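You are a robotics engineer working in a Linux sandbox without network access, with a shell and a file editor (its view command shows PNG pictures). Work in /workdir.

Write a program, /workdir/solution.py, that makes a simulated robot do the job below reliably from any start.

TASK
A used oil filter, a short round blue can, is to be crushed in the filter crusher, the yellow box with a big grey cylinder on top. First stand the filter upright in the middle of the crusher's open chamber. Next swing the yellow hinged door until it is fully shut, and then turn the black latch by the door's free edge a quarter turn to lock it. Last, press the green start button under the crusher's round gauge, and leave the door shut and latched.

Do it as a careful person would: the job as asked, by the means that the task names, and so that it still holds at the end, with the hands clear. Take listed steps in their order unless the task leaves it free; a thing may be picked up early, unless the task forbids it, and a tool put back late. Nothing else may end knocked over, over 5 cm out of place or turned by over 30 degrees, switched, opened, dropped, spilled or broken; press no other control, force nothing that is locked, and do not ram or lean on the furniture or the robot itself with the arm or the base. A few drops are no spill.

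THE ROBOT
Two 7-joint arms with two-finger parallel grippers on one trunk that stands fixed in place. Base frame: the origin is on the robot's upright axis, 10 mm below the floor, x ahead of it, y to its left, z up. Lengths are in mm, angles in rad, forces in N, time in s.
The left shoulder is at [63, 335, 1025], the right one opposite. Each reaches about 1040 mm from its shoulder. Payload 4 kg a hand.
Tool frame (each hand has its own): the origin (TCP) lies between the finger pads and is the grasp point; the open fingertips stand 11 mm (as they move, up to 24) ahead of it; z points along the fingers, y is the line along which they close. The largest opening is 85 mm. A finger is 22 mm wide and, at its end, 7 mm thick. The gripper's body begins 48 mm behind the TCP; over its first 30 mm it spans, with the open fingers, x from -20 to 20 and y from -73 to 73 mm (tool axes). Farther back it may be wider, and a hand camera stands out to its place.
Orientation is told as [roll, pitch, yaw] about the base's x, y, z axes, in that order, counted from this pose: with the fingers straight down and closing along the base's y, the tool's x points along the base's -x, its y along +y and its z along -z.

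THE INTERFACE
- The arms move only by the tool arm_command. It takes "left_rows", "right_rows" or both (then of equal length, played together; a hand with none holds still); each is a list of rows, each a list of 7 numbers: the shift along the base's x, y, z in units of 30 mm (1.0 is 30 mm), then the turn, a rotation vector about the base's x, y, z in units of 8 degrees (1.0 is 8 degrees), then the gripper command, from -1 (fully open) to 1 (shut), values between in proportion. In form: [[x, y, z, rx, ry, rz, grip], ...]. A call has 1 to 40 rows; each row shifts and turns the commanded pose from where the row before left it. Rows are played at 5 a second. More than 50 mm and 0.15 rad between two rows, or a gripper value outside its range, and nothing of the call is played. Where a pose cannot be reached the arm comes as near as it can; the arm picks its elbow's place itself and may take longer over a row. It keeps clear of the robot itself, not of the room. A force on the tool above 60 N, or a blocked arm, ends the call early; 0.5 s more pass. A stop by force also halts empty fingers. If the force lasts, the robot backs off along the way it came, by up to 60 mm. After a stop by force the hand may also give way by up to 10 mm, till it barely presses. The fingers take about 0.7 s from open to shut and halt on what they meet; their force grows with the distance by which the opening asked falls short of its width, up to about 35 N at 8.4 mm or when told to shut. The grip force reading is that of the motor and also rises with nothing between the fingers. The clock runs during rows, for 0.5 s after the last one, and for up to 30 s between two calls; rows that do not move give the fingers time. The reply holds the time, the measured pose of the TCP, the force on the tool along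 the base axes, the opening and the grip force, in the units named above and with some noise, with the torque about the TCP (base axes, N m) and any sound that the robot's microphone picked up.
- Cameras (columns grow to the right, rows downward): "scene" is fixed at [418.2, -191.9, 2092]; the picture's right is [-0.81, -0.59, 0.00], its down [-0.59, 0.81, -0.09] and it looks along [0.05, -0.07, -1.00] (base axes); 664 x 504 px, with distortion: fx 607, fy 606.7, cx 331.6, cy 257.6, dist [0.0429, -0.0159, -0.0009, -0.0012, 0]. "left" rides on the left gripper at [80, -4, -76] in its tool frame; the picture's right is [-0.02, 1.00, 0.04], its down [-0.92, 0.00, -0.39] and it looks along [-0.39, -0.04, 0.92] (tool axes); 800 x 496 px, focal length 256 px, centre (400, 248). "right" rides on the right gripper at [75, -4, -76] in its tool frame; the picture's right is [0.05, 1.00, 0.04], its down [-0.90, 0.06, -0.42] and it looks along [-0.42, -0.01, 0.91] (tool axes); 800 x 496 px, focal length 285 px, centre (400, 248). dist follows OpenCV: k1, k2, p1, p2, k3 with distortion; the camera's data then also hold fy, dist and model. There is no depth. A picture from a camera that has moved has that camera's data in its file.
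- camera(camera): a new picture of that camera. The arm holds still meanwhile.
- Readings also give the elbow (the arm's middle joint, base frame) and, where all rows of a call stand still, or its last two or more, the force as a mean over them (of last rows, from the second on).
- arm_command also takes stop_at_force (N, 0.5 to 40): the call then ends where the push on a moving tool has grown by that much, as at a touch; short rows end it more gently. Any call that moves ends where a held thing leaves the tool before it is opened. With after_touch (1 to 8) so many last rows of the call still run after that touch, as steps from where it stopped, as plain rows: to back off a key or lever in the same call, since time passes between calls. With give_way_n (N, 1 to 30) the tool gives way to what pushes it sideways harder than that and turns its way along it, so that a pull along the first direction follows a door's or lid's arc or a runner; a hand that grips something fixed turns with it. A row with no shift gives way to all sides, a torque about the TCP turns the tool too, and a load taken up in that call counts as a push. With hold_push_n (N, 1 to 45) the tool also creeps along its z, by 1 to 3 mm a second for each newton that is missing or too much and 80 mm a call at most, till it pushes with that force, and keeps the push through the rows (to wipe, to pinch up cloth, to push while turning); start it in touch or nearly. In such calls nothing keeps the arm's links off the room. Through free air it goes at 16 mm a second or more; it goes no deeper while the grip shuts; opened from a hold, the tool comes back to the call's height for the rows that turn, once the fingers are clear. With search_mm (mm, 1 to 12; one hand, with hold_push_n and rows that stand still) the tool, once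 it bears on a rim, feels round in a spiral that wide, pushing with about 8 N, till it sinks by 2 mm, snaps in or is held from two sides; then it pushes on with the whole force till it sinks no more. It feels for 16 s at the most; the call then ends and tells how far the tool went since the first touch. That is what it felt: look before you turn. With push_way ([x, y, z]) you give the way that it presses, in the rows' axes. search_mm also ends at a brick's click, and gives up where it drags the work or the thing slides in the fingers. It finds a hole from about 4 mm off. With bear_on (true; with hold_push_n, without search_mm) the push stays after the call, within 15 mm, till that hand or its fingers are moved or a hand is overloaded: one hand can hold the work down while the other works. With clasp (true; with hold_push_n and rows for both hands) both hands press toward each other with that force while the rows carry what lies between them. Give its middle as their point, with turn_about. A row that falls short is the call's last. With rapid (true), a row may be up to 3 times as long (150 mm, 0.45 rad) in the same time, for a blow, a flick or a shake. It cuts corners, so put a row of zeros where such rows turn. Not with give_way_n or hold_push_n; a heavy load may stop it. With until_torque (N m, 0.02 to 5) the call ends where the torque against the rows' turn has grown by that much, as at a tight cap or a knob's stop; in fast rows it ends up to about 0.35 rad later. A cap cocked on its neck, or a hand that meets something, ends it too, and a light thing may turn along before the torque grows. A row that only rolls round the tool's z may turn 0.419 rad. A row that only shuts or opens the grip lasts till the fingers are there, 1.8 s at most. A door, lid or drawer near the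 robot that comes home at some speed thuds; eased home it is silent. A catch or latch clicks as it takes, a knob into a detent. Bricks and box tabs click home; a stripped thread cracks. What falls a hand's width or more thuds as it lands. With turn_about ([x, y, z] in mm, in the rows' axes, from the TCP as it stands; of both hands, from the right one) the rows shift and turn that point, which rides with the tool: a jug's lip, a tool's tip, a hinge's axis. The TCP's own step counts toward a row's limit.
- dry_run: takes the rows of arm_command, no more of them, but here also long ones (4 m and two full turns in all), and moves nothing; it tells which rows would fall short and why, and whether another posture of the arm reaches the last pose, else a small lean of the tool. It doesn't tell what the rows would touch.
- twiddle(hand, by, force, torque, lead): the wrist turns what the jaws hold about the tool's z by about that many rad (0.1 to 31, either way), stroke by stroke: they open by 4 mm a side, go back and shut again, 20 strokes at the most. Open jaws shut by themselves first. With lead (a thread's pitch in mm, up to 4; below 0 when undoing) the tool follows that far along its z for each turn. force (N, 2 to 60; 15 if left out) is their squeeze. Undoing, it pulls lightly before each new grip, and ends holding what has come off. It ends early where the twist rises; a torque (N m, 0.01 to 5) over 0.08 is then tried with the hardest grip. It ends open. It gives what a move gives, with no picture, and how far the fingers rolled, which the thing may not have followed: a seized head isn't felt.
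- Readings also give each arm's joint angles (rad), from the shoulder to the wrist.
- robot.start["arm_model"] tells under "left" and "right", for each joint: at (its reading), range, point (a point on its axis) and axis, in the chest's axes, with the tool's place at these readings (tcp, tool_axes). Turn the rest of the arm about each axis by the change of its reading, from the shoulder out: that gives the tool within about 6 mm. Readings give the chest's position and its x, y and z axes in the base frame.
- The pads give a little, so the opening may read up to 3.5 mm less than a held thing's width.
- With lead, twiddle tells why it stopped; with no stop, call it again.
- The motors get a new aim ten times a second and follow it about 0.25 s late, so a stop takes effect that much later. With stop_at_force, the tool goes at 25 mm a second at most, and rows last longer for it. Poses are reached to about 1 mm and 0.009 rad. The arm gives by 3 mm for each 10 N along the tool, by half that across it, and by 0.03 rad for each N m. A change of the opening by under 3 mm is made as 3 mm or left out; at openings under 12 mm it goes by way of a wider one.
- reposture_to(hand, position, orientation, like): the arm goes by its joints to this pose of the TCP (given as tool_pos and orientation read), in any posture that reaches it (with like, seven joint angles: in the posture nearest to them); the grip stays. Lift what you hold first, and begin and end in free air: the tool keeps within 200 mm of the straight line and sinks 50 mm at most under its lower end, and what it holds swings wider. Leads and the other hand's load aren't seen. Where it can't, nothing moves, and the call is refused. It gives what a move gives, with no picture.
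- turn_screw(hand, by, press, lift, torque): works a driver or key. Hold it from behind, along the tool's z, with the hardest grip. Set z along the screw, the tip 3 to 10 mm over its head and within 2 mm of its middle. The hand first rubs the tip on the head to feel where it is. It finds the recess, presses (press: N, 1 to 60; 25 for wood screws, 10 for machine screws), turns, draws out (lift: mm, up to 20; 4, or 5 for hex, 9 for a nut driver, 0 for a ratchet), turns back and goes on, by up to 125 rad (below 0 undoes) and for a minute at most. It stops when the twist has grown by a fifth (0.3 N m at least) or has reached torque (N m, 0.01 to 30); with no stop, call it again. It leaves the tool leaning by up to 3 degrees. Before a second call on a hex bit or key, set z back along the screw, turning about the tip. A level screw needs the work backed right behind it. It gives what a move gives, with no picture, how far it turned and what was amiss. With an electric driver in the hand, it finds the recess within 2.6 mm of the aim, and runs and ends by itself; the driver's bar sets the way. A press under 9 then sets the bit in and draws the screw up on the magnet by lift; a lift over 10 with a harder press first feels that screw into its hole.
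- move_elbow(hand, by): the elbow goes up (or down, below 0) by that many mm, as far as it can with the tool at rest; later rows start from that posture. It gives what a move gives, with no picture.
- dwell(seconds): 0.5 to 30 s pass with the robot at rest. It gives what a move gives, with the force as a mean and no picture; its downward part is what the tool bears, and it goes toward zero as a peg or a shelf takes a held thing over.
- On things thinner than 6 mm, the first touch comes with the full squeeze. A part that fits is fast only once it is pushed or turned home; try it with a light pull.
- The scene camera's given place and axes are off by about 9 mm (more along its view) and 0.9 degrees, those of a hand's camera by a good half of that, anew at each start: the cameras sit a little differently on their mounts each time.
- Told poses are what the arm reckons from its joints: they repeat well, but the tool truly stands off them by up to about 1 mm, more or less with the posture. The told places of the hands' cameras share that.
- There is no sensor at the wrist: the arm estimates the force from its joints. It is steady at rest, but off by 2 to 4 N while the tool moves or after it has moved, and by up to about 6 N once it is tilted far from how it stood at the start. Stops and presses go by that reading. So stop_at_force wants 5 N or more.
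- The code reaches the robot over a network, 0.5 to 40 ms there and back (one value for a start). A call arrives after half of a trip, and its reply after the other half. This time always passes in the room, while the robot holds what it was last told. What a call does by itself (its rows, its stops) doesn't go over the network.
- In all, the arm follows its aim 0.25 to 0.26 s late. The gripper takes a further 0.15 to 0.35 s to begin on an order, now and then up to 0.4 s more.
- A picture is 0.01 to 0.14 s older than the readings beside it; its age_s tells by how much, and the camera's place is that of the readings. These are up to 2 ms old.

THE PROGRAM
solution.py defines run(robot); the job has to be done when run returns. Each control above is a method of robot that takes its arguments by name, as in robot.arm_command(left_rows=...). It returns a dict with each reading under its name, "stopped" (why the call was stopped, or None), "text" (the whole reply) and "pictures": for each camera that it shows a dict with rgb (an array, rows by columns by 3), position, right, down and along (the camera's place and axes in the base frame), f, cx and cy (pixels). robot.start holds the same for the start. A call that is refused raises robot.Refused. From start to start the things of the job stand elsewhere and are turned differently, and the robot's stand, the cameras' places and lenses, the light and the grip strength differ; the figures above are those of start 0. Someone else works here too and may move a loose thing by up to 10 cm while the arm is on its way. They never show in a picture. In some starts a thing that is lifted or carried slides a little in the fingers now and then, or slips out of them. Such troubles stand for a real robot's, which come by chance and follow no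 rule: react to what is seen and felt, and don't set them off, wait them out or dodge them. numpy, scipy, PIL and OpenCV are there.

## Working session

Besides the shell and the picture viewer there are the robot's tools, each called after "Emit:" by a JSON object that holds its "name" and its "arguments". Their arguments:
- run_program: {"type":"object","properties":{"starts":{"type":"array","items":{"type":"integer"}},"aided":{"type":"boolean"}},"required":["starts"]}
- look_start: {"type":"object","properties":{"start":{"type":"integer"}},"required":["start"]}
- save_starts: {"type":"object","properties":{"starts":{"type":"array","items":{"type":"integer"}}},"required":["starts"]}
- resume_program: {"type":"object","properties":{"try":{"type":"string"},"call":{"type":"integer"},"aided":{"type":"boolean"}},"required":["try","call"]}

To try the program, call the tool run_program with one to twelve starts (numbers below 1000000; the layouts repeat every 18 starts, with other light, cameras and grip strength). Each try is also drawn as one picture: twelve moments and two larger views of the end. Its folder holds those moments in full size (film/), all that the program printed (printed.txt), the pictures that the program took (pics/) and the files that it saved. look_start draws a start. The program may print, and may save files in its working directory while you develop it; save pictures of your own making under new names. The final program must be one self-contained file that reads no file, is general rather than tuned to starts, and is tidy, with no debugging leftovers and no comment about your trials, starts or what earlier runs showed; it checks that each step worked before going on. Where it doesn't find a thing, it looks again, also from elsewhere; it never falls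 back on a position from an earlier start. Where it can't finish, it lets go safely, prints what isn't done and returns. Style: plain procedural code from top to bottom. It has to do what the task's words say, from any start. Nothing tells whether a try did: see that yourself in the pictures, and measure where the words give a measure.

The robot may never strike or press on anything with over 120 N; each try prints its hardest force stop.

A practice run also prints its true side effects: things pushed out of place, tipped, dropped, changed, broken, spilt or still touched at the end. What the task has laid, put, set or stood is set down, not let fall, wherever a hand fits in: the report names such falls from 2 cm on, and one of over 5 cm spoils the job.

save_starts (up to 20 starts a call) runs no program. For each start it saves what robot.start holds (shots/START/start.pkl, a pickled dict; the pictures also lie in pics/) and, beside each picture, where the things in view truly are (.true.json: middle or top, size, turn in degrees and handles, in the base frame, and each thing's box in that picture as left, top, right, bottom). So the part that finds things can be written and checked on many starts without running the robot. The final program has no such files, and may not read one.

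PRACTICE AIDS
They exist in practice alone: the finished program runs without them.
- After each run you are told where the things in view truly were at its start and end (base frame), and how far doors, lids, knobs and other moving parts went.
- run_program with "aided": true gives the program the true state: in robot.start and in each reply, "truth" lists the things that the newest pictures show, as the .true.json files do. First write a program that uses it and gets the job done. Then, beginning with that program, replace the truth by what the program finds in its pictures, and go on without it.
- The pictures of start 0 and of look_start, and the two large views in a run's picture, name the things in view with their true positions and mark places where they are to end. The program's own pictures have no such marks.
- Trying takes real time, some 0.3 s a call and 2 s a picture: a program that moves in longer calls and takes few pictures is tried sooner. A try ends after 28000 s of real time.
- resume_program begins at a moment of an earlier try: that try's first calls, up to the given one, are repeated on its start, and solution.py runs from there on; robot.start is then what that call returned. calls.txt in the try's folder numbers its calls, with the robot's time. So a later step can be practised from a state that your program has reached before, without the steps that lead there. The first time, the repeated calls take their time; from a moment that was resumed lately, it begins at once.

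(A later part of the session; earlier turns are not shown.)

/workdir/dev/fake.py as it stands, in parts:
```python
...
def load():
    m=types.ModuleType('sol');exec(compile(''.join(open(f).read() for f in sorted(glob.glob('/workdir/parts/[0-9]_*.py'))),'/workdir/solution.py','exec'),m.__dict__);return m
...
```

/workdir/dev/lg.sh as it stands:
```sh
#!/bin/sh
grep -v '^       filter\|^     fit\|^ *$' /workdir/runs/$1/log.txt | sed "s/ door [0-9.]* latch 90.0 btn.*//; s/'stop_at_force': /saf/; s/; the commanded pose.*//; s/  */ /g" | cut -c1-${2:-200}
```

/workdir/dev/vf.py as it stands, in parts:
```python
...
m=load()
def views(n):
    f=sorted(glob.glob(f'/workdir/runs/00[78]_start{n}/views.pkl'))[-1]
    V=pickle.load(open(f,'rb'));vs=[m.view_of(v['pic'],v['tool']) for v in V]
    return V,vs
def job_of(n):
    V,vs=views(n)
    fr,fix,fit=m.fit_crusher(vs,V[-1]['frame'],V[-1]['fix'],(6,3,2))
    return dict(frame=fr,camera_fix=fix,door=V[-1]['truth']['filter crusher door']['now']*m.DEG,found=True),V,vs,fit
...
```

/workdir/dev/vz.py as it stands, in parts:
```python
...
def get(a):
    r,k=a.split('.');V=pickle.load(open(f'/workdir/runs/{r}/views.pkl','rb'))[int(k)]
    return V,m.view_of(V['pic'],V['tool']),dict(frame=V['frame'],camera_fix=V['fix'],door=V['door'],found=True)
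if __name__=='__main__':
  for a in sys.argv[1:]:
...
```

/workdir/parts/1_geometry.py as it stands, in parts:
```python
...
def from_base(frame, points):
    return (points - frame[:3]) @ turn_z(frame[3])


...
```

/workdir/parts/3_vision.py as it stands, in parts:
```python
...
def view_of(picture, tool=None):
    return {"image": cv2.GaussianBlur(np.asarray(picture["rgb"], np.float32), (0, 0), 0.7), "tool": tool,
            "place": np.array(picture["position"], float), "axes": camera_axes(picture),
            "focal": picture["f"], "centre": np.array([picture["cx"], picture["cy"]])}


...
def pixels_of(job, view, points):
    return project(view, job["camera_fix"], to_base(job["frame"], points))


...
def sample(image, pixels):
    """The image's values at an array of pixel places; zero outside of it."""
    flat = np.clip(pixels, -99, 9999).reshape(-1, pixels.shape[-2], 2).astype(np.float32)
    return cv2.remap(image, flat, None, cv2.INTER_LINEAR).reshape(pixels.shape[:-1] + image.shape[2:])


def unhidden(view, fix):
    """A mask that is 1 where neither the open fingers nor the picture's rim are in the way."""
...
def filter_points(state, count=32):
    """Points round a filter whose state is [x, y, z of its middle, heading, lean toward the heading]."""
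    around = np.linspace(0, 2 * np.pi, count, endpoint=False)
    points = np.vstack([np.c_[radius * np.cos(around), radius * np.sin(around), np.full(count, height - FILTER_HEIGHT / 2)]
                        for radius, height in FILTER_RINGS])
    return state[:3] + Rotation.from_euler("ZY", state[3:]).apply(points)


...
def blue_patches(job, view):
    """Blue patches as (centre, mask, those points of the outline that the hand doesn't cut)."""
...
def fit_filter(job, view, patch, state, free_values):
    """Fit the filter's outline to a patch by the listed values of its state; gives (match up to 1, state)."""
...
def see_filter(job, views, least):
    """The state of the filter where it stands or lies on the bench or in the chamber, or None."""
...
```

Emit:
{"name": "run_program", "arguments": {"starts": [0,1,10,5,12,16], "aided": true}}

```text
start 0: the program ran to its end; ended at 300 s after 183 calls; force stops 0; side effects: old filter tipped; picture: runs/013_start0/film.png
truly, at the start (base frame, mm): used oil filter middle [729.0, -311.0, 915.0], turned 131.0 degrees; filter crusher chamber top [891.0, -10.0, 920.0], turned -86.0 degrees; filter crusher door middle [629.0, 104.0, 1012.0], turned to 105.6 degrees (shut 0.0, open 110.0); filter crusher door latch middle [746.0, -148.0, 1111.0], turned to 90.0 degrees (shut 0.0, open 90.0); filter crusher start button middle [776.0, -174.0, 960.0], slid to -0.0 (shut 0.0, open 5.0)
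truly, at the end (base frame, mm): used oil filter middle [691.0, -17.0, 927.0], turned 86.0 degrees; filter crusher chamber top [891.0, -10.0, 920.0], turned -86.0 degrees; filter crusher door middle [629.0, 104.0, 1012.0], turned to 105.6 degrees (shut 0.0, open 110.0); filter crusher door latch middle [746.0, -148.0, 1111.0], turned to 90.0 degrees (shut 0.0, open 90.0); filter crusher start button middle [776.0, -174.0, 960.0], slid to -0.0 (shut 0.0, open 5.0); filter dome middle [652.0, -14.0, 927.0], slid to 0.0 (shut 0.0, open 38.0); oil filter crusher gauge needle middle [759.0, -169.0, 1034.0], turned to -0.0 degrees (shut 0.0, open 270.0); crusher ram middle [891.0, -10.0, 1101.0], slid to 0.1 (shut 0.0, open 85.0); coolant jug middle [491.0, 765.0, 960.0], turned -176.0 degrees
truly, parts that move: filter crusher door turns from 0 (shut) to 110 (open) degrees: 105.6 at the start, 105.6 to 105.6 on the way, 105.6 at the end; filter crusher door latch turns from 0 (shut) to 90 (open) degrees: 90 at the start, 90 to 90 on the way, 90 at the end; filter crusher start button slides from 0 (shut) to 5 (open) mm: -0 at the start, -0 to -0 on the way, -0 at the end; filter dome slides from 0 (shut) to 38 (open) mm: 0 at the start, 0 to 0 on the way, 0 at the end; oil filter crusher gauge needle turns from 0 (shut) to 270 (open) degrees: -0 at the start, -0 to -0 on the way, -0 at the end; crusher ram slides from 0 (shut) to 85 (open) mm: 0.1 at the start, 0.1 to 0.1 on the way, 0.1 at the end
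  !! MODE ('drop', -135)
Stopped: the filter is out of the arm's reach. Not done: stand the filter in the chamber; shut the door; lock the latch; press the start button; leave
seen [-183.7 -290.5 15.  0.  0. ] [-183.7 -289.3 15.  0.  0. ] [-183.2 -289.3 15.  0.  0. ] None [-221.5 6.5 7.5 2.9 1.6] None None None None None [-215.4 3.2 15.  0.  0. ] None None None None None [-215.9 3. 15.  0.  0. ] None None None None None [-215.8 2.9 15.  0.  0. ] None None None None None None [-221.6 6.9 7.5 3.  1.6] None None None None None [-215.5 3.1 15.  0.  0. ] None None [-215.2 6.8 7.5 -0.1 1.6] |  ['  door_angle 105.25 0.35']

start 1: the program ran to its end; ended at 193 s after 94 calls; force stops 0; side effects: none; picture: runs/013_start1/film.png
truly, at the start (base frame, mm): used oil filter middle [577.0, -226.0, 897.0], turned -66.0 degrees; filter crusher chamber top [890.0, -115.0, 902.0], turned -91.0 degrees; filter crusher door middle [638.0, 16.0, 994.0], turned to 102.4 degrees (shut 0.0, open 110.0); filter crusher door latch middle [732.0, -239.0, 1093.0], turned to 90.0 degrees (shut 0.0, open 90.0); filter crusher start button middle [760.0, -267.0, 942.0], slid to -0.0 (shut 0.0, open 5.0); filter dome middle [577.0, -226.0, 936.0], slid to 0.0 (shut 0.0, open 38.0)
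truly, at the end (base frame, mm): used oil filter middle [888.0, -115.0, 927.0], turned -46.0 degrees; filter crusher chamber top [890.0, -115.0, 902.0], turned -91.0 degrees; filter crusher door middle [757.0, -116.0, 994.0], turned to -0.0 degrees (shut 0.0, open 110.0); filter crusher door latch middle [733.0, -234.0, 1088.0], turned to -0.0 degrees (shut 0.0, open 90.0); filter crusher start button middle [760.0, -267.0, 942.0], slid to -0.0 (shut 0.0, open 5.0); oil filter crusher gauge needle middle [744.0, -261.0, 1016.0], turned to 0.0 degrees (shut 0.0, open 270.0); filter dome middle [888.0, -115.0, 928.0], slid to 38.0 (shut 0.0, open 38.0)
truly, parts that move: filter crusher door turns from 0 (shut) to 110 (open) degrees: 102.4 at the start, -0 to 102.4 on the way, -0 at the end; filter crusher door latch turns from 0 (shut) to 90 (open) degrees: 90 at the start, -0 to 90 on the way, -0 at the end; filter crusher start button slides from 0 (shut) to 5 (open) mm: -0 at the start, -0 to 3.9 on the way, -0 at the end; filter dome slides from 0 (shut) to 38 (open) mm: 0 at the start, 0 to 38 on the way, 38 at the end; oil filter crusher gauge needle turns from 0 (shut) to 270 (open) degrees: -0 at the start, -0 to 168 on the way, 0 at the end; crusher ram slides from 0 (shut) to 85 (open) mm: 0.1 at the start, 0.1 to 79.6 on the way, 0.1 at the end
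  !! MODE ('drop', -108)
Done: the filter is in the chamber, the door is shut and latched, and the crusher was started.
seen [-311.9 -116.3 15.  0.  0. ] [-310.2 -116.8 15.  0.  0. ] [-309.3 -117. 15.  0.  0. ] [-106.1 -1.3 45.  0.  0. ] [-106.2 -1.3 45.  0.  0. ] [-106.2 -1.4 45.  0.  0. ] [ 1. 0.5 45.] |   needle 168.0   needle 0.0 ['  door_angle -1.0 0.5']

start 10: the program ran to its end; ended at 75 s after 39 calls; force stops 0; side effects: old filter tipped; picture: runs/013_start10/film.png
truly, at the start (base frame, mm): used oil filter middle [645.0, -119.0, 900.0], turned -61.0 degrees; filter crusher chamber top [924.0, -33.0, 905.0], turned -85.0 degrees; filter crusher door middle [659.0, 54.0, 997.0], turned to 94.4 degrees (shut 0.0, open 110.0); filter crusher door latch middle [780.0, -174.0, 1096.0], turned to 90.0 degrees (shut 0.0, open 90.0); filter crusher start button middle [811.0, -199.0, 945.0], slid to -0.0 (shut 0.0, open 5.0); filter dome middle [645.0, -119.0, 939.0], slid to 0.0 (shut 0.0, open 38.0)
truly, at the end (base frame, mm): used oil filter middle [675.0, -118.0, 912.0], turned -91.0 degrees; filter crusher chamber top [924.0, -33.0, 905.0], turned -85.0 degrees; filter crusher door middle [659.0, 54.0, 997.0], turned to 94.4 degrees (shut 0.0, open 110.0); filter crusher door latch middle [780.0, -174.0, 1096.0], turned to 90.0 degrees (shut 0.0, open 90.0); filter crusher start button middle [811.0, -199.0, 945.0], slid to -0.0 (shut 0.0, open 5.0); oil filter crusher gauge needle middle [794.0, -194.0, 1019.0], turned to -0.0 degrees (shut 0.0, open 270.0); filter dome middle [714.0, -118.0, 912.0], slid to 0.0 (shut 0.0, open 38.0)
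truly, parts that move: filter crusher door turns from 0 (shut) to 110 (open) degrees: 94.4 at the start, 94.4 to 94.4 on the way, 94.4 at the end; filter crusher door latch turns from 0 (shut) to 90 (open) degrees: 90 at the start, 90 to 90 on the way, 90 at the end; filter crusher start button slides from 0 (shut) to 5 (open) mm: -0 at the start, -0 to -0 on the way, -0 at the end; filter dome slides from 0 (shut) to 38 (open) mm: 0 at the start, 0 to 0 on the way, 0 at the end; oil filter crusher gauge needle turns from 0 (shut) to 270 (open) degrees: -0 at the start, -0 to -0 on the way, -0 at the end; crusher ram slides from 0 (shut) to 85 (open) mm: 0.1 at the start, 0.1 to 0.1 on the way, 0.1 at the end
  !! MODE ('tip', 85, 0, (30, 0))
Stopped: the filter is out of the arm's reach. Not done: stand the filter in the chamber; shut the door; lock the latch; press the start button; leave
seen [-285.5 -60.7 15.  0.  0. ] [-285.1 -61. 15.  0.  0. ] [-284.1 -61.5 15.  0.  0. ] [-235.5 -64.  7.5 -0.1 1.6] |  ['  door_angle 94.0 0.4']

start 5: the program ran to its end; ended at 208 s after 96 calls; force stops 0; side effects: none; picture: runs/013_start5/film.png
truly, at the start (base frame, mm): used oil filter middle [510.0, 38.0, 906.0], turned -163.0 degrees; filter crusher chamber top [875.0, -35.0, 911.0], turned -88.0 degrees; filter crusher door middle [619.0, 96.0, 1003.0], turned to 108.7 degrees (shut 0.0, open 110.0); filter crusher door latch middle [723.0, -167.0, 1102.0], turned to 90.0 degrees (shut 0.0, open 90.0); filter crusher start button middle [753.0, -194.0, 951.0], slid to -0.0 (shut 0.0, open 5.0); filter dome middle [510.0, 38.0, 945.0], slid to 0.0 (shut 0.0, open 38.0)
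truly, at the end (base frame, mm): used oil filter middle [873.0, -36.0, 936.0], turned -174.0 degrees; filter crusher chamber top [875.0, -35.0, 911.0], turned -88.0 degrees; filter crusher door middle [742.0, -43.0, 1003.0], turned to -0.0 degrees (shut 0.0, open 110.0); filter crusher door latch middle [723.0, -162.0, 1097.0], turned to -0.0 degrees (shut 0.0, open 90.0); filter crusher start button middle [753.0, -194.0, 951.0], slid to -0.0 (shut 0.0, open 5.0); oil filter crusher gauge needle middle [736.0, -189.0, 1025.0], turned to 0.0 degrees (shut 0.0, open 270.0); filter dome middle [873.0, -36.0, 937.0], slid to 38.0 (shut 0.0, open 38.0)
truly, parts that move: filter crusher door turns from 0 (shut) to 110 (open) degrees: 108.7 at the start, 0 to 108.7 on the way, -0 at the end; filter crusher door latch turns from 0 (shut) to 90 (open) degrees: 90 at the start, -0 to 90 on the way, -0 at the end; filter crusher start button slides from 0 (shut) to 5 (open) mm: -0 at the start, -0 to 4.8 on the way, -0 at the end; filter dome slides from 0 (shut) to 38 (open) mm: 0 at the start, 0 to 38 on the way, 38 at the end; oil filter crusher gauge needle turns from 0 (shut) to 270 (open) degrees: -0 at the start, -0 to 168 on the way, 0 at the end; crusher ram slides from 0 (shut) to 85 (open) mm: 0.1 at the start, 0.1 to 79.6 on the way, 0.1 at the end
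  !! MODE ('put', -25, 12)
  !! 151.8 ['heard: click']
Done: the filter is in the chamber, the door is shut and latched, and the crusher was started.
seen [-362.2 84.1 15.  0.  0. ] [-362.6 85. 15.  0.  0. ] [-363.3 84.9 15.  0.  0. ] [-27.4 15.2 45.] [-27.2 14.7 45.] [-27.4 14.8 45.] [-2.2 -0.9 45.] |   needle 168.0   needle 0.0 ['  door_angle -0.5 0.47']

start 12: the program ran to its end; ended at 70 s after 40 calls; force stops 0; side effects: old filter tipped; picture: runs/013_start12/film.png
truly, at the start (base frame, mm): used oil filter middle [686.0, -309.0, 905.0], turned 7.0 degrees; filter crusher chamber top [899.0, -59.0, 910.0], turned -88.0 degrees; filter crusher door middle [640.0, 39.0, 1002.0], turned to 92.2 degrees (shut 0.0, open 110.0); filter crusher door latch middle [748.0, -191.0, 1101.0], turned to 90.0 degrees (shut 0.0, open 90.0); filter crusher start button middle [778.0, -218.0, 950.0], slid to -0.0 (shut 0.0, open 5.0)
truly, at the end (base frame, mm): used oil filter middle [719.0, -74.0, 917.0], turned -87.0 degrees; filter crusher chamber top [899.0, -59.0, 910.0], turned -88.0 degrees; filter crusher door middle [640.0, 39.0, 1002.0], turned to 92.2 degrees (shut 0.0, open 110.0); filter crusher door latch middle [748.0, -191.0, 1101.0], turned to 90.0 degrees (shut 0.0, open 90.0); filter crusher start button middle [778.0, -218.0, 950.0], slid to -0.0 (shut 0.0, open 5.0); oil filter crusher gauge needle middle [761.0, -213.0, 1024.0], turned to -0.0 degrees (shut 0.0, open 270.0); filter dome middle [679.0, -76.0, 917.0], slid to 0.0 (shut 0.0, open 38.0); crusher ram middle [899.0, -59.0, 1091.0], slid to 0.1 (shut 0.0, open 85.0)
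truly, parts that move: filter crusher door turns from 0 (shut) to 110 (open) degrees: 92.2 at the start, 92.2 to 92.2 on the way, 92.2 at the end; filter crusher door latch turns from 0 (shut) to 90 (open) degrees: 90 at the start, 90 to 90 on the way, 90 at the end; filter crusher start button slides from 0 (shut) to 5 (open) mm: -0 at the start, -0 to -0 on the way, -0 at the end; oil filter crusher gauge needle turns from 0 (shut) to 270 (open) degrees: -0 at the start, -0 to -0 on the way, -0 at the end; filter dome slides from 0 (shut) to 38 (open) mm: 0 at the start, 0 to 0 on the way, 0 at the end; crusher ram slides from 0 (shut) to 85 (open) mm: 0.1 at the start, 0.1 to 0.1 on the way, 0.1 at the end
  !! MODE ('drop', -126)
Stopped: the filter is out of the arm's reach. Not done: stand the filter in the chamber; shut the door; lock the latch; press the start button; leave
seen [-221.2 -244. 15.  0.  0. ] [-221.1 -242.1 15.  0.  0. ] [-220.8 -241.9 15.  0.  0. ] None [-195.5 -11.9 7.5 0.1 1.6] |  ['  door_angle 91.75 0.32']

start 16: the program ran to its end; ended at 199 s after 99 calls; force stops 0; side effects: none; picture: runs/013_start16/film.png
truly, at the start (base frame, mm): used oil filter middle [692.0, -107.0, 913.0], turned -123.0 degrees; filter crusher chamber top [879.0, -29.0, 918.0], turned -85.0 degrees; filter crusher door middle [616.0, 84.0, 1011.0], turned to 106.1 degrees (shut 0.0, open 110.0); filter crusher door latch middle [734.0, -168.0, 1109.0], turned to 90.0 degrees (shut 0.0, open 90.0); filter crusher start button middle [765.0, -194.0, 958.0], slid to -0.0 (shut 0.0, open 5.0)
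truly, at the end (base frame, mm): used oil filter middle [876.0, -28.0, 943.0], turned -129.0 degrees; filter crusher chamber top [879.0, -29.0, 918.0], turned -85.0 degrees; filter crusher door middle [747.0, -44.0, 1011.0], turned to -0.0 degrees (shut 0.0, open 110.0); filter crusher door latch middle [734.0, -163.0, 1104.0], turned to 0.0 degrees (shut 0.0, open 90.0); filter crusher start button middle [765.0, -194.0, 958.0], slid to -0.0 (shut 0.0, open 5.0); oil filter crusher gauge needle middle [748.0, -189.0, 1032.0], turned to 0.0 degrees (shut 0.0, open 270.0); crusher ram middle [879.0, -29.0, 1099.0], slid to 0.1 (shut 0.0, open 85.0); filter dome middle [876.0, -28.0, 944.0], slid to 38.0 (shut 0.0, open 38.0); screenwash tap middle [589.0, 675.0, 1248.0], turned to -0.0 degrees (shut 0.0, open 90.0)
truly, parts that move: filter crusher door turns from 0 (shut) to 110 (open) degrees: 106.1 at the start, 0 to 106.1 on the way, -0 at the end; filter crusher door latch turns from 0 (shut) to 90 (open) degrees: 90 at the start, -0 to 90 on the way, 0 at the end; filter crusher start button slides from 0 (shut) to 5 (open) mm: -0 at the start, -0 to 5 on the way, -0 at the end; filter dome slides from 0 (shut) to 38 (open) mm: 0 at the start, 0 to 38 on the way, 38 at the end; oil filter crusher gauge needle turns from 0 (shut) to 270 (open) degrees: -0 at the start, -0 to 168 on the way, 0 at the end; crusher ram slides from 0 (shut) to 85 (open) mm: 0.1 at the start, 0.1 to 79.6 on the way, 0.1 at the end; screenwash tap turns from 0 (shut) to 90 (open) degrees: -0 at the start, -0 to -0 on the way, -0 at the end
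  !! MODE ('drop', -148)
  !! 139.2 ['heard: click']
  travel False [-0.2 -0.1 -0.  -0.6 -0.3  0.8  0.2]
Done: the filter is in the chamber, the door is shut and latched, and the crusher was started.
seen [-193. -62. 15. 0. 0.] [-192.5 -62.4 15.  0.  0. ] [-192. -62.6 15.  0.  0. ] [-180.4 -5. 15.  0.  0. ] [-179.1 -4.9 15.  0.  0. ] [-178.5 -5.1 15.  0.  0. ] [-0.2 2.1 45.] |   needle 168.0   needle 0.0 ['  door_angle -0.5 0.62']
```

```bash
cd /workdir && dev/lg.sh 013_start0 | grep -A1 look | grep -v '^--' | sed -n '12,50p'; dev/lg.sh 013_start16 | grep -B3 -A3 'travel'; cat > /tmp/v.py <<'E'
import pickle,sys,cv2,numpy as np
ims=[]
for a in sys.argv[1:]:
    r,k=a.split('.');V=pickle.load(open(f'/workdir/runs/{r}/views.pkl','rb'))[int(k)]
    im=np.array(V['pic']['rgb'],np.uint8).copy();cv2.putText(im,a,(5,25),0,.8,(255,255,255),2);ims.append(im)
while len(ims)%2:ims.append(ims[0]*0)
cv2.imwrite('/tmp/m.png',np.vstack([np.hstack(ims[i:i+2]) for i in range(0,len(ims),2)])[...,::-1])
E
cp /tmp/v.py dev/v.py; python3 dev/v.py 013_start0.6 013_start0.7 013_start0.8 013_start0.13 013_start10.6 013_start12.7
```

```text
 seen [-183.2 -289.3 15. 0. 0. ]
 look 6 t 70.4 [-185.4 -0.7 158.3 0.2 21.9 -0.1] q [ 0.4 0.6 -0.3 1.7 -1.2 -0.7 1. ]
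 seen None
 look 7 t 76.8 [-323.1 -290.1 157.4 -0. 35.2 0.2] q [ 0.2 0.1 0.3 2.2 -1.8 0.1 1.8]
 seen [-221.5 6.5 7.5 2.9 1.6]
 look 8 t 92.5 [-247. 12.7 144.3 -13.5 74. -179.4] q [ 0.5 0.8 -0.3 0.7 0.4 1.5 2.3]
 seen None
 look 9 t 95.0 [-247. 12.7 144.2 -13.5 74. -179.4] q [ 0.5 0.8 -0.3 0.7 0.4 1.5 2.3]
 seen None
 look 10 t 110.8 [-360.6 7. 157.9 0.2 35. 0.2] q [ 0.6 0.3 -0.4 1.9 -1.8 -0.8 1.3]
 seen None
 look 11 t 115.1 [-429.9 -99.9 169.6 -0.1 40.1 -0.2] q [ 0.4 -0.1 -0.3 2.1 -2.1 -0.6 1.7]
 seen None
 look 12 t 120.9 [-460.2 200. 169.2 0.2 40.1 0.1] q [ 1.3 0.5 -0.1 1.5 -2.1 -1.1 1.5]
 seen None
 look 13 t 128.7 [-224.3 -9.8 123.9 -0.2 15.1 -0.1] q [ 0.5 0.6 -0.4 1.9 -0.9 -1. 0.6]
 seen [-215.4 3.2 15. 0. 0. ]
 look 14 t 133.1 [-269.8 3. 116.7 -0.1 21.9 0.1] q [ 0.5 0.5 -0.4 2. -1.1 -0.9 0.8]
 seen None
 look 15 t 135.5 [-269.8 3. 116.7 -0.1 21.9 0.1] q [ 0.5 0.5 -0.4 2. -1.1 -0.9 0.8]
 seen None
 look 16 t 141.4 [-354.3 3. 157.7 0. 34.9 0.1] q [ 0.4 0.3 -0.6 1.9 -1.7 -0.8 1.3]
 seen None
 look 17 t 145.6 [-430.4 -100.3 169.3 0.2 40. -0. ] q [ 0.2 -0.1 -0.5 2.1 -2.1 -0.5 1.7]
 seen None
 look 18 t 151.8 [-460.1 200.2 169.2 0.3 40.2 0.1] q [ 1.1 0.5 -0.3 1.5 -2.1 -1.2 1.4]
 seen None
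 look 19 t 160.3 [-224.1 -9.9 123.8 0.1 15.1 0. ] q [ 0.6 0.6 -0.2 1.9 -0.9 -0.9 0.6]
 seen [-215.9 3. 15. 0. 0. ]
 look 20 t 164.7 [-270. 2.8 116.1 0. 21.6 -0. ] q [ 0.7 0.5 -0.2 2. -1.1 -0.8 0.7]
 seen None
 look 21 t 167.2 [-270. 2.8 116.2 0. 21.6 -0. ] q [ 0.7 0.5 -0.2 2. -1.1 -0.8 0.7]
 seen None
 look 22 t 172.8 [-354.7 3.3 157.6 0. 35.2 0. ] q [ 0.6 0.3 -0.4 1.9 -1.8 -0.8 1.3]
 seen None
 look 23 t 177.1 [-430.5 -99.6 169. 0.2 39.7 0. ] q [ 0.4 -0.1 -0.4 2.2 -2.1 -0.6 1.7]
 seen None
 look 24 t 183.0 [-459.9 199.9 169.4 0.2 40.1 0. ] q [ 1. 0.5 -0.5 1.5 -2. -1.2 1.4]
 seen None
 play 14 {saf10} False t 141.8 [-159.4 -74.9 197.9 8.5 68.4 -0. ] w 0.0 F [-0.2 -2.5 0.4] M [0.2 0.3 0. ] | filter [-3.8 2. 24.3] door -0.0 latch 90.0 btn -0.0 ndl -0.0 ram 0.1
 play 5 {} True t 143.3 [-195.2 -77.4 240.2 8.6 67.6 0. ] w 0.0 F [-0.1 -1.8 -0.9] M [ 0.2 -0. -0. ] | filter [-3.8 2. 24.3] door -0.0 latch 90.0 btn -0.0 ndl -0.0 ram 0.1
 play 3 {} True t 145.1 [-195.2 -77.2 240.6 8.6 67.6 0. ] w 24.0 F [-0.3 -2. -0.8] M [0.2 0. 0. ] | filter [-3.8 2. 24.3] door -0.0 latch 90.0 btn -0.0 ndl -0.0 ram 0.1
 travel False [-0.2 -0.1 -0. -0.6 -0.3 0.8 0.2]
 play 4 {saf12} True t 166.1 [-179.4 -126.8 186.8 -0.1 -0. 0. ] w 24.0 F [ 1.7 -0.9 1.2] M [ 0.1 0.5 -0. ] | filter [-3.8 2. 24.3] door -0.0 latch 90.0 btn -0.0 ndl -0.0 ram 0.1
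 play 3 {} True t 167.8 [-179.4 -126.8 186.9 0. 0. -0. ] w 9.0 F [ 3.1 -1. 3.2] M [0. 1.8 0.1] | filter [-3.8 2. 24.3] door -0.0 latch 90.0 btn -0.0 ndl -0.0 ram 0.1
 play 20 {} True t 172.5 [-179.8 -125.6 185.5 0.2 0.1 -90.5] w 9.3 F [3.6 4.1 1.1] M [ 1.5 0.8 -1.4] | filter [-3.8 2. 24.3] door -0.0 latch -0.0 btn -0.0 ndl -0.0 ram 0.1
```

View /tmp/m.png

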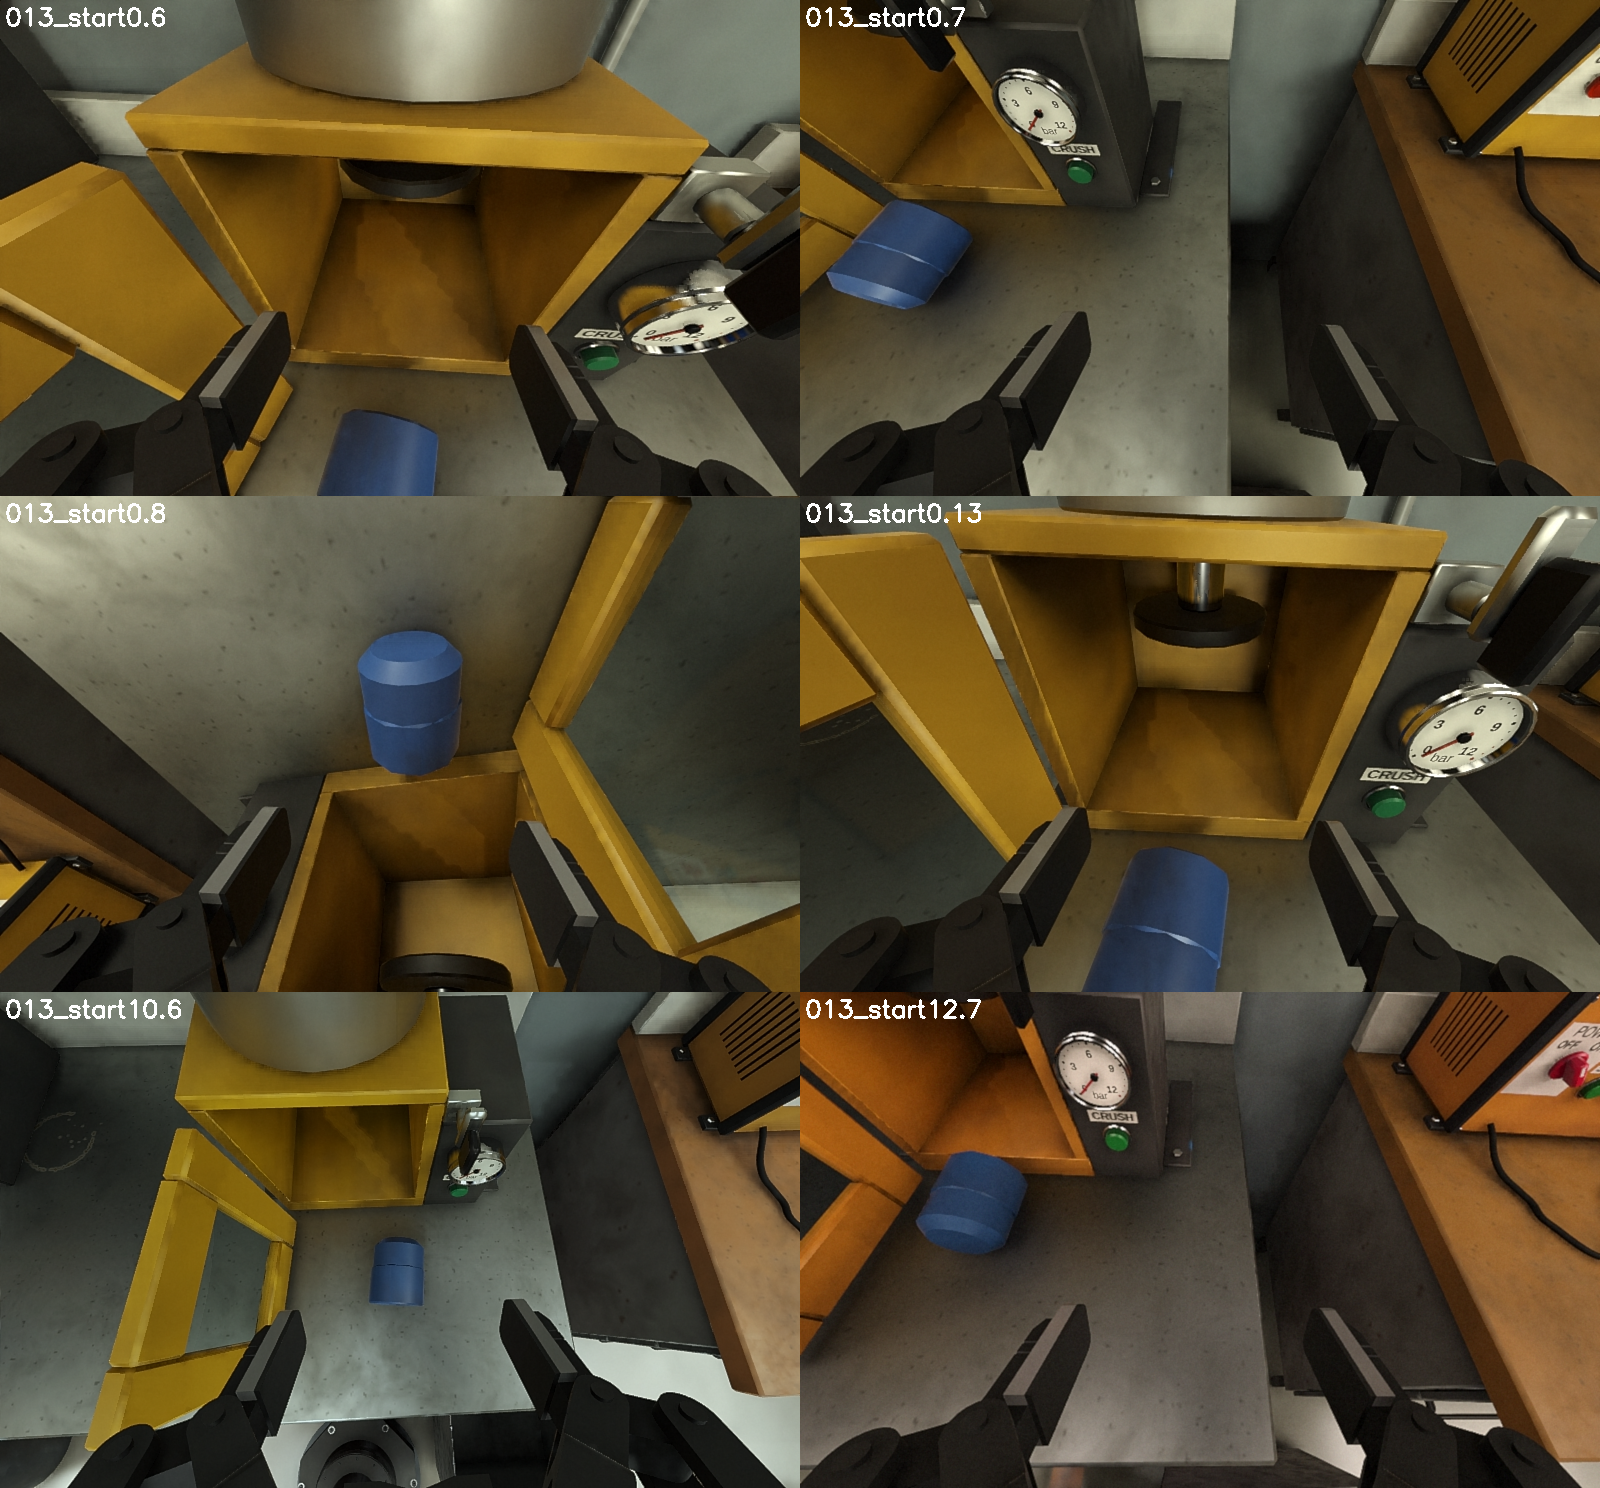

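```bash
cd /workdir && cat dev/vf.py | head -20; cat > dev/vl.py <<'E'
from vz import *
def tstate(V,job):
    T=V['truth'];a,b=[m.from_base(job['frame'],np.array(T[k]['centre'])) for k in('used oil filter','filter dome')];d=(b-a)/np.linalg.norm(b-a)
    return np.r_[a+20*d,np.arctan2(d[1],d[0]),np.arccos(d[2])]
if __name__=='__main__':
  ims=[]
  for a in sys.argv[1:]:
    V,v,job=get(a);st=tstate(V,job)
    px=m.pixels_of(job,v,m.filter_points(st));c=(px.max(0)+px.min(0))/2;r=np.ptp(px,axis=0).max()*.65;S=200/r
    M=np.array([[S,0,200-S*c[0]],[0,S,200-S*c[1]]])
    im=cv2.warpAffine(v['image'],M,(400,400),flags=cv2.INTER_CUBIC)
    im=(255*(np.clip(im,0,255)/255)**.6).astype(np.uint8)
    print(a,st)
    for patch in m.blue_patches(job,v):
        for p in patch[2]: cv2.circle(im,tuple(((p-c)*S+200).astype(int).tolist()),1,(255,0,0),-1)
        for flip in (0,np.pi):
            f=m.fit_filter(job,v,patch,np.r_[st[:2],7.5,st[3]+flip,np.pi/2],[0,1,3]);print('    %.2f'%f[0],f[1],end='')
        print()
    cv2.polylines(im,[cv2.convexHull(((px-c)*S+200).astype(np.int32))],True,(0,255,0))
    cv2.putText(im,a,(5,20),0,.6,(255,255,255),1);ims+=[im]
  while len(ims)%4:ims.append(ims[0]*0)
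  cv2.imwrite('/tmp/m.png',np.vstack([np.hstack(ims[i:i+4]) for i in range(0,len(ims),4)])[...,::-1])
E
cd dev; python3 vl.py 013_start0.{6,7,8,10,11,13,14} 013_start10.6 013_start12.{6,7}
```

```text
import sys,pickle,glob,cv2,numpy as np
sys.path.insert(0,'/workdir/dev')
from fake import load
m=load()
def views(n):
    f=sorted(glob.glob(f'/workdir/runs/00[78]_start{n}/views.pkl'))[-1]
    V=pickle.load(open(f,'rb'));vs=[m.view_of(v['pic'],v['tool']) for v in V]
    return V,vs
def job_of(n):
    V,vs=views(n)
    fr,fix,fit=m.fit_crusher(vs,V[-1]['frame'],V[-1]['fix'],(6,3,2))
    return dict(frame=fr,camera_fix=fix,door=V[-1]['truth']['filter crusher door']['now']*m.DEG,found=True),V,vs,fit
if __name__=='__main__':
    ims=[]
    for a in sys.argv[1:]:
        n,k=map(int,a.split('.'));job,V,vs,_=job_of(n);v=vs[k]
        im=np.ascontiguousarray(V[k]['pic']['rgb']).copy()
        for c,mask,o in m.blue_patches(job,v):
            for p in o: im[int(round(p[1])),int(round(p[0]))]=(255,0,0)
        cv2.putText(im,a,(5,20),0,.7,(255,255,255),2);ims.append(im)
013_start0.6 [-221.1   10.5    5.8    3.     1.6]
    0.29 [-222.5    8.     7.5    3.     1.6]    0.45 [-220.2    7.3    7.5    6.1    1.6]
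013_start0.7 [-221.1   10.5    5.8    3.     1.6]
    0.76 [-221.5    6.5    7.5    2.9    1.6]    0.63 [-220.5    3.7    7.5    6.1    1.6]
    0.55 [-222.8    5.4    7.5    3.     1.6]    0.46 [-219.9    4.2    7.5    6.2    1.6]
013_start0.8 [-221.1   10.5    5.8    3.     1.6]
    0.53 [-221.3   10.3    7.5    3.     1.6]    0.59 [-216.2    7.7    7.5    6.     1.6]
    0.59 [-230.5   10.3    7.5    3.     1.6]    0.51 [-226.2    8.9    7.5    6.3    1.6]
013_start0.10 [-221.1   10.5    5.8    3.     1.6]
    0.62 [-220.7    9.6    7.5    3.     1.6]    0.68 [-214.8    7.2    7.5    6.2    1.6]
    0.50 [-234.8    8.1    7.5    3.1    1.6]    0.47 [-229.4    8.4    7.5    6.3    1.6]
013_start0.11 [-221.1   10.5    5.8    3.     1.6]
    0.58 [-222.3    7.3    7.5    2.9    1.6]    0.73 [-215.6    6.7    7.5    6.1    1.6]
    0.57 [-224.7    8.3    7.5    3.     1.6]    0.53 [-214.1    6.3    7.5    6.1    1.6]
013_start0.13 [-221.1   10.5    5.8    3.     1.6]
    0.45 [-223.4    8.7    7.5    3.1    1.6]    0.49 [-217.4    6.5    7.5    6.1    1.6]
    0.47 [-221.8    9.8    7.5    3.     1.6]    0.54 [-215.     8.2    7.5    6.1    1.6]
013_start0.14 [-221.1   10.5    5.8    3.     1.6]
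    0.61 [-220.    10.     7.5    3.     1.6]    0.56 [-216.3    8.4    7.5    6.1    1.6]
    0.52 [-227.6    8.1    7.5    3.1    1.6]    0.40 [-224.4    7.4    7.5    6.2    1.6]
013_start10.6 [-235.4  -63.2    7.    -0.1    1.6]
    0.93 [-235.5  -64.     7.5   -0.1    1.6]    0.64 [-240.6  -63.8    7.5    3.     1.6]
013_start12.6 [-201.3   -8.8    6.5   -3.1    1.6]
    0.64 [-202.8  -10.7    7.5   -3.1    1.6]    0.67 [-199.3  -10.5    7.5    0.     1.6]
013_start12.7 [-201.3   -8.8    6.5   -3.1    1.6]
    0.66 [-200.9  -11.3    7.5   -3.1    1.6]    0.78 [-195.5  -11.9    7.5    0.1    1.6]
    0.35 [-204.4  -12.3    7.5   -3.1    1.6]    0.25 [-196.9  -14.     7.5    0.     1.6]
```

View /tmp/m.png

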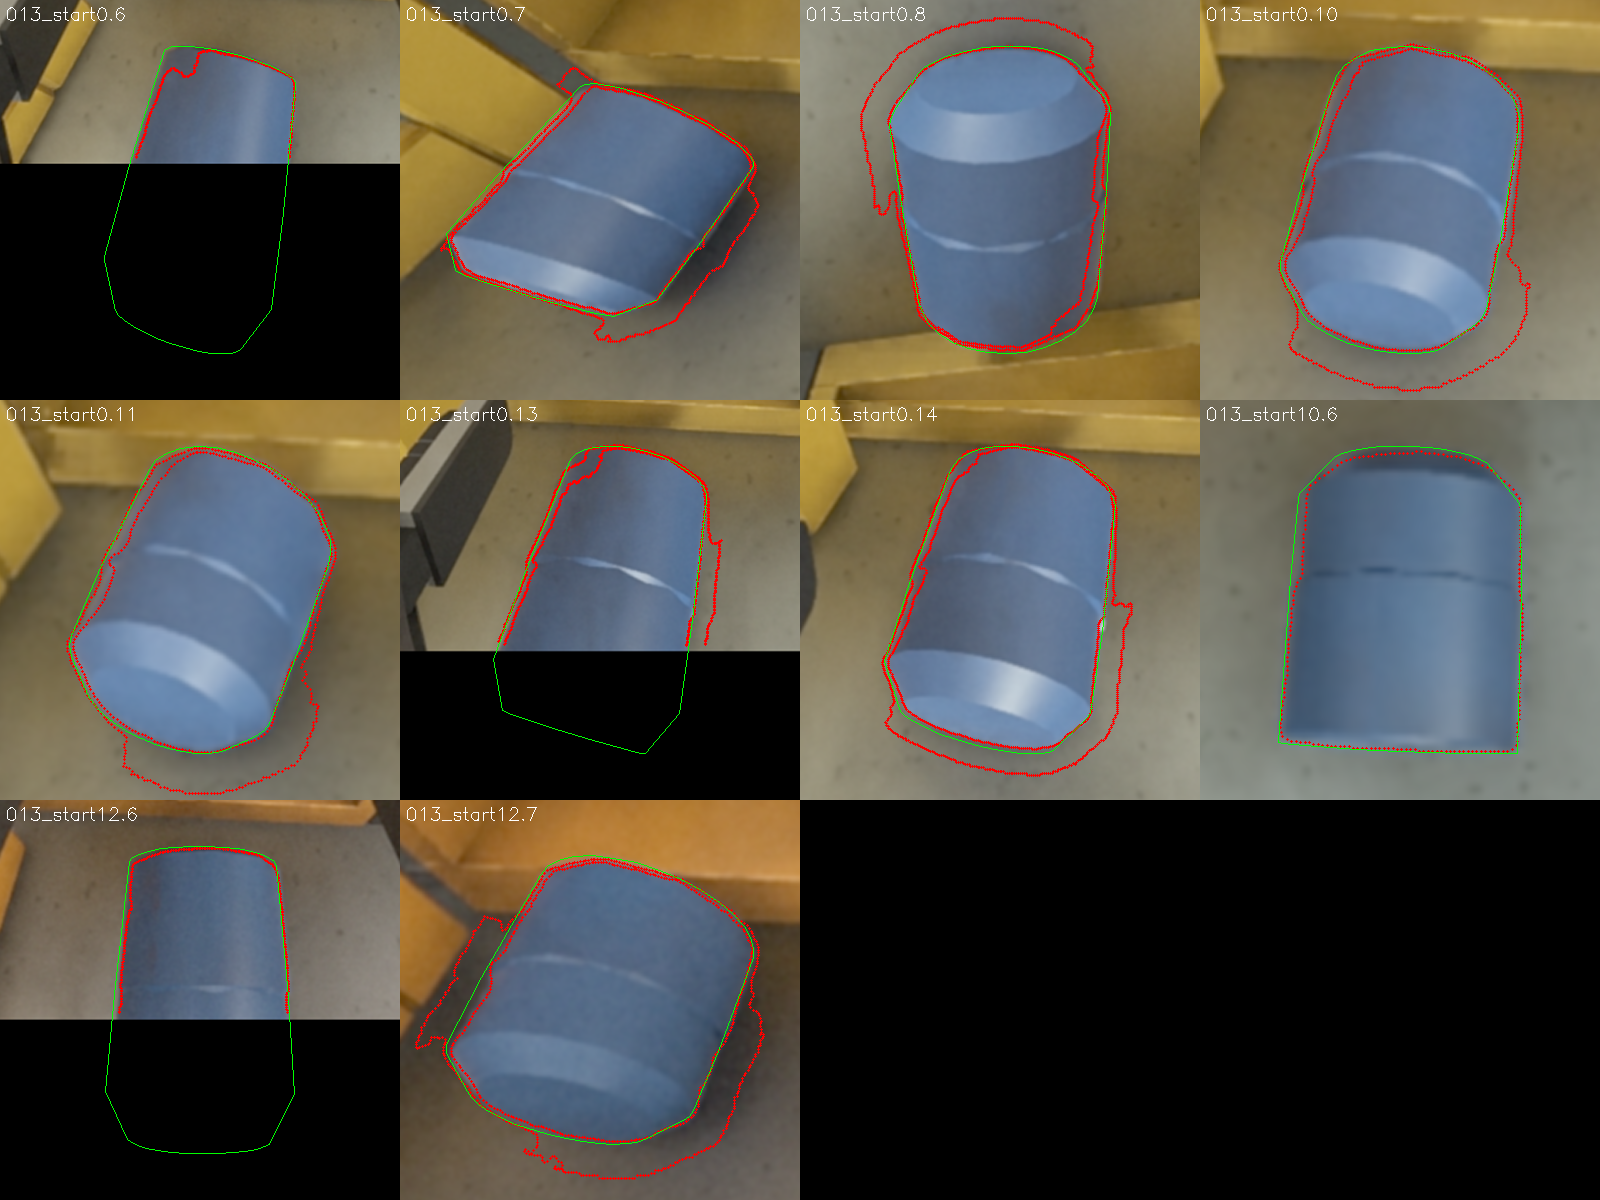

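```bash
cd /workdir && nproc && cat > dev/vall.py <<'E'
from vl import *
import time
def allviews(pat='0[01][0-9]_start*'):
    for f in sorted(glob.glob(f'/workdir/runs/{pat}/views.pkl')):
        r=f.split('/')[-2]
        if r[:3]<'007' or r[:3]=='009':continue
        Vs=pickle.load(open(f,'rb'))
        if r[:3]<'009':
            j=job_of(int(r.split('start')[1]))[0]
        for k,V in enumerate(Vs):
            T=V['truth']
            if 'used oil filter' not in T or 'filter dome' not in T or T['filter crusher door']['now']<45 or (r=='013_start0' and k>14):continue
            job=j if r[:3]<'009' else dict(frame=Vs[-1]['frame'],camera_fix=Vs[-1]['fix'],door=V['door'],found=True)
            st=tstate(V,job);tcp=m.from_base(job['frame'],V['tool'][0])
            if np.linalg.norm(tcp-st[:3])<30:continue
            v=m.view_of(V['pic'],V['tool']);vis=m.sample(m.unhidden(v,job['camera_fix']),m.pixels_of(job,v,m.filter_points(st))).mean()
            yield f'{r}.{k}',job,v,st,vis
if __name__=='__main__':
    R=[]
    for i,(a,job,v,st,vis) in enumerate(allviews()):
        if i%2!=int(sys.argv[1]):continue
        fits=[];ff=m.fit_filter
        def w(*x):
            r=ff(*x);fits.append(r);return r
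        m.fit_filter=w;t=time.time();s=m.see_filter(job,[v],0.3);t=time.time()-t;m.fit_filter=ff
        if s is None: R.append((a,vis,0,None,st,t));continue
        match=[f[0] for f in fits if f[1] is s][0]
        ax=lambda s:m.Rotation.from_euler('ZY',s[3:]).apply([0,0,1])
        R.append((a,vis,match,np.r_[s[:2]-st[:2],np.degrees(np.arccos(np.clip(ax(s)@ax(st),-1,1)))],st,t))
    pickle.dump(R,open(f'/tmp/vall{sys.argv[1]}.pkl','wb'))
E
cat > dev/vall.sh <<'E'
#!/bin/sh
cd /workdir/dev; export OMP_NUM_THREADS=1; python3 vall.py 0 & python3 vall.py 1; wait
python3 - <<'F'
import pickle,numpy as np
np.set_printoptions(precision=2,suppress=True,linewidth=200)
R=sorted(pickle.load(open('/tmp/vall0.pkl','rb'))+pickle.load(open('/tmp/vall1.pkl','rb')),key=lambda r:r[0])
for name,f in (('bench',lambda r:r[4][4]<.5 and r[4][2]<30),('chamber',lambda r:r[4][2]>30),('lying',lambda r:r[4][4]>.5)):
    G=[r for r in R if f(r) and r[1]>.9];S=[r for r in G if r[3] is not None]
    print(name,len(G),len(S),'match',np.percentile([r[2] for r in S],[0,10,50]),'err',np.percentile([np.hypot(*r[3][:2]) for r in S],[50,90,100]),'bias',np.median([r[3][:2] for r in S],0),'t',np.max([r[5] for r in G]).round(1))
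for r in R:
    if (r[3] is None and r[1]>.7) or (r[3] is not None and (np.hypot(*r[3][:2])>4.5 or r[3][2]>10 or (r[2]<.55 and r[1]>.9))):print(' ',r[0],'vis %.2f match %.2f'%r[1:3],r[3])
F
E
chmod +x dev/vall.sh; time dev/vall.sh
```

```text
2
bench 106 106 match [0.37 0.76 0.92] err [1.18 2.29 5.29] bias [ 0.56 -0.2 ] t 1.6
chamber 24 22 match [0.35 0.62 0.71] err [2.28 4.04 4.58] bias [ 2.21 -0.34] t 1.3
lying 9 7 match [0.33 0.36 0.43] err [ 6.48 12.35 20.95] bias [-3.23 -3.1 ] t 1.3
  007_start3.3 vis 0.11 match 0.43 [ 5.28 -3.19  0.  ]
  007_start8.1 vis 1.00 match 0.37 [-2.09 -1.15  0.  ]
  008_start9.2 vis 0.06 match 0.34 [ 22.91 -67.32   0.  ]
  010_start1.10 vis 1.00 match 0.00 None
  010_start1.8 vis 1.00 match 0.66 [ 4.06 -2.12  0.  ]
  010_start1.9 vis 1.00 match 0.00 None
  011_start7.10 vis 1.00 match 0.68 [-4.53 -2.73  0.  ]
  011_start8.1 vis 0.99 match 0.38 [-2.14 -0.92  0.  ]
  012_start13.7 vis 1.00 match 0.50 [2.57 0.11 0.  ]
  012_start3.3 vis 0.11 match 0.44 [ 4.27 -2.86  0.  ]
  012_start7.7 vis 1.00 match 0.35 [4.02 0.85 0.  ]
  013_start0.10 vis 1.00 match 0.43 [-3.23  0.04 90.  ]
  013_start0.11 vis 1.00 match 0.33 [-20.85  -2.01  90.  ]
  013_start0.12 vis 1.00 match 0.00 None
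  013_start0.13 vis 0.50 match 0.45 [ 5.64 -7.38 90.  ]
  013_start0.14 vis 1.00 match 0.00 None
  013_start0.6 vis 0.25 match 0.32 [ 6.68 -9.01 90.  ]
  013_start0.8 vis 1.00 match 0.38 [-5.69 -3.1  90.  ]
  013_start0.9 vis 1.00 match 0.39 [-5.73 -3.15 90.  ]
  013_start12.7 vis 1.00 match 0.78 [  5.84  -3.12 177.06]
real	1m2.884s
user	1m58.062s
sys	0m1.167s
```

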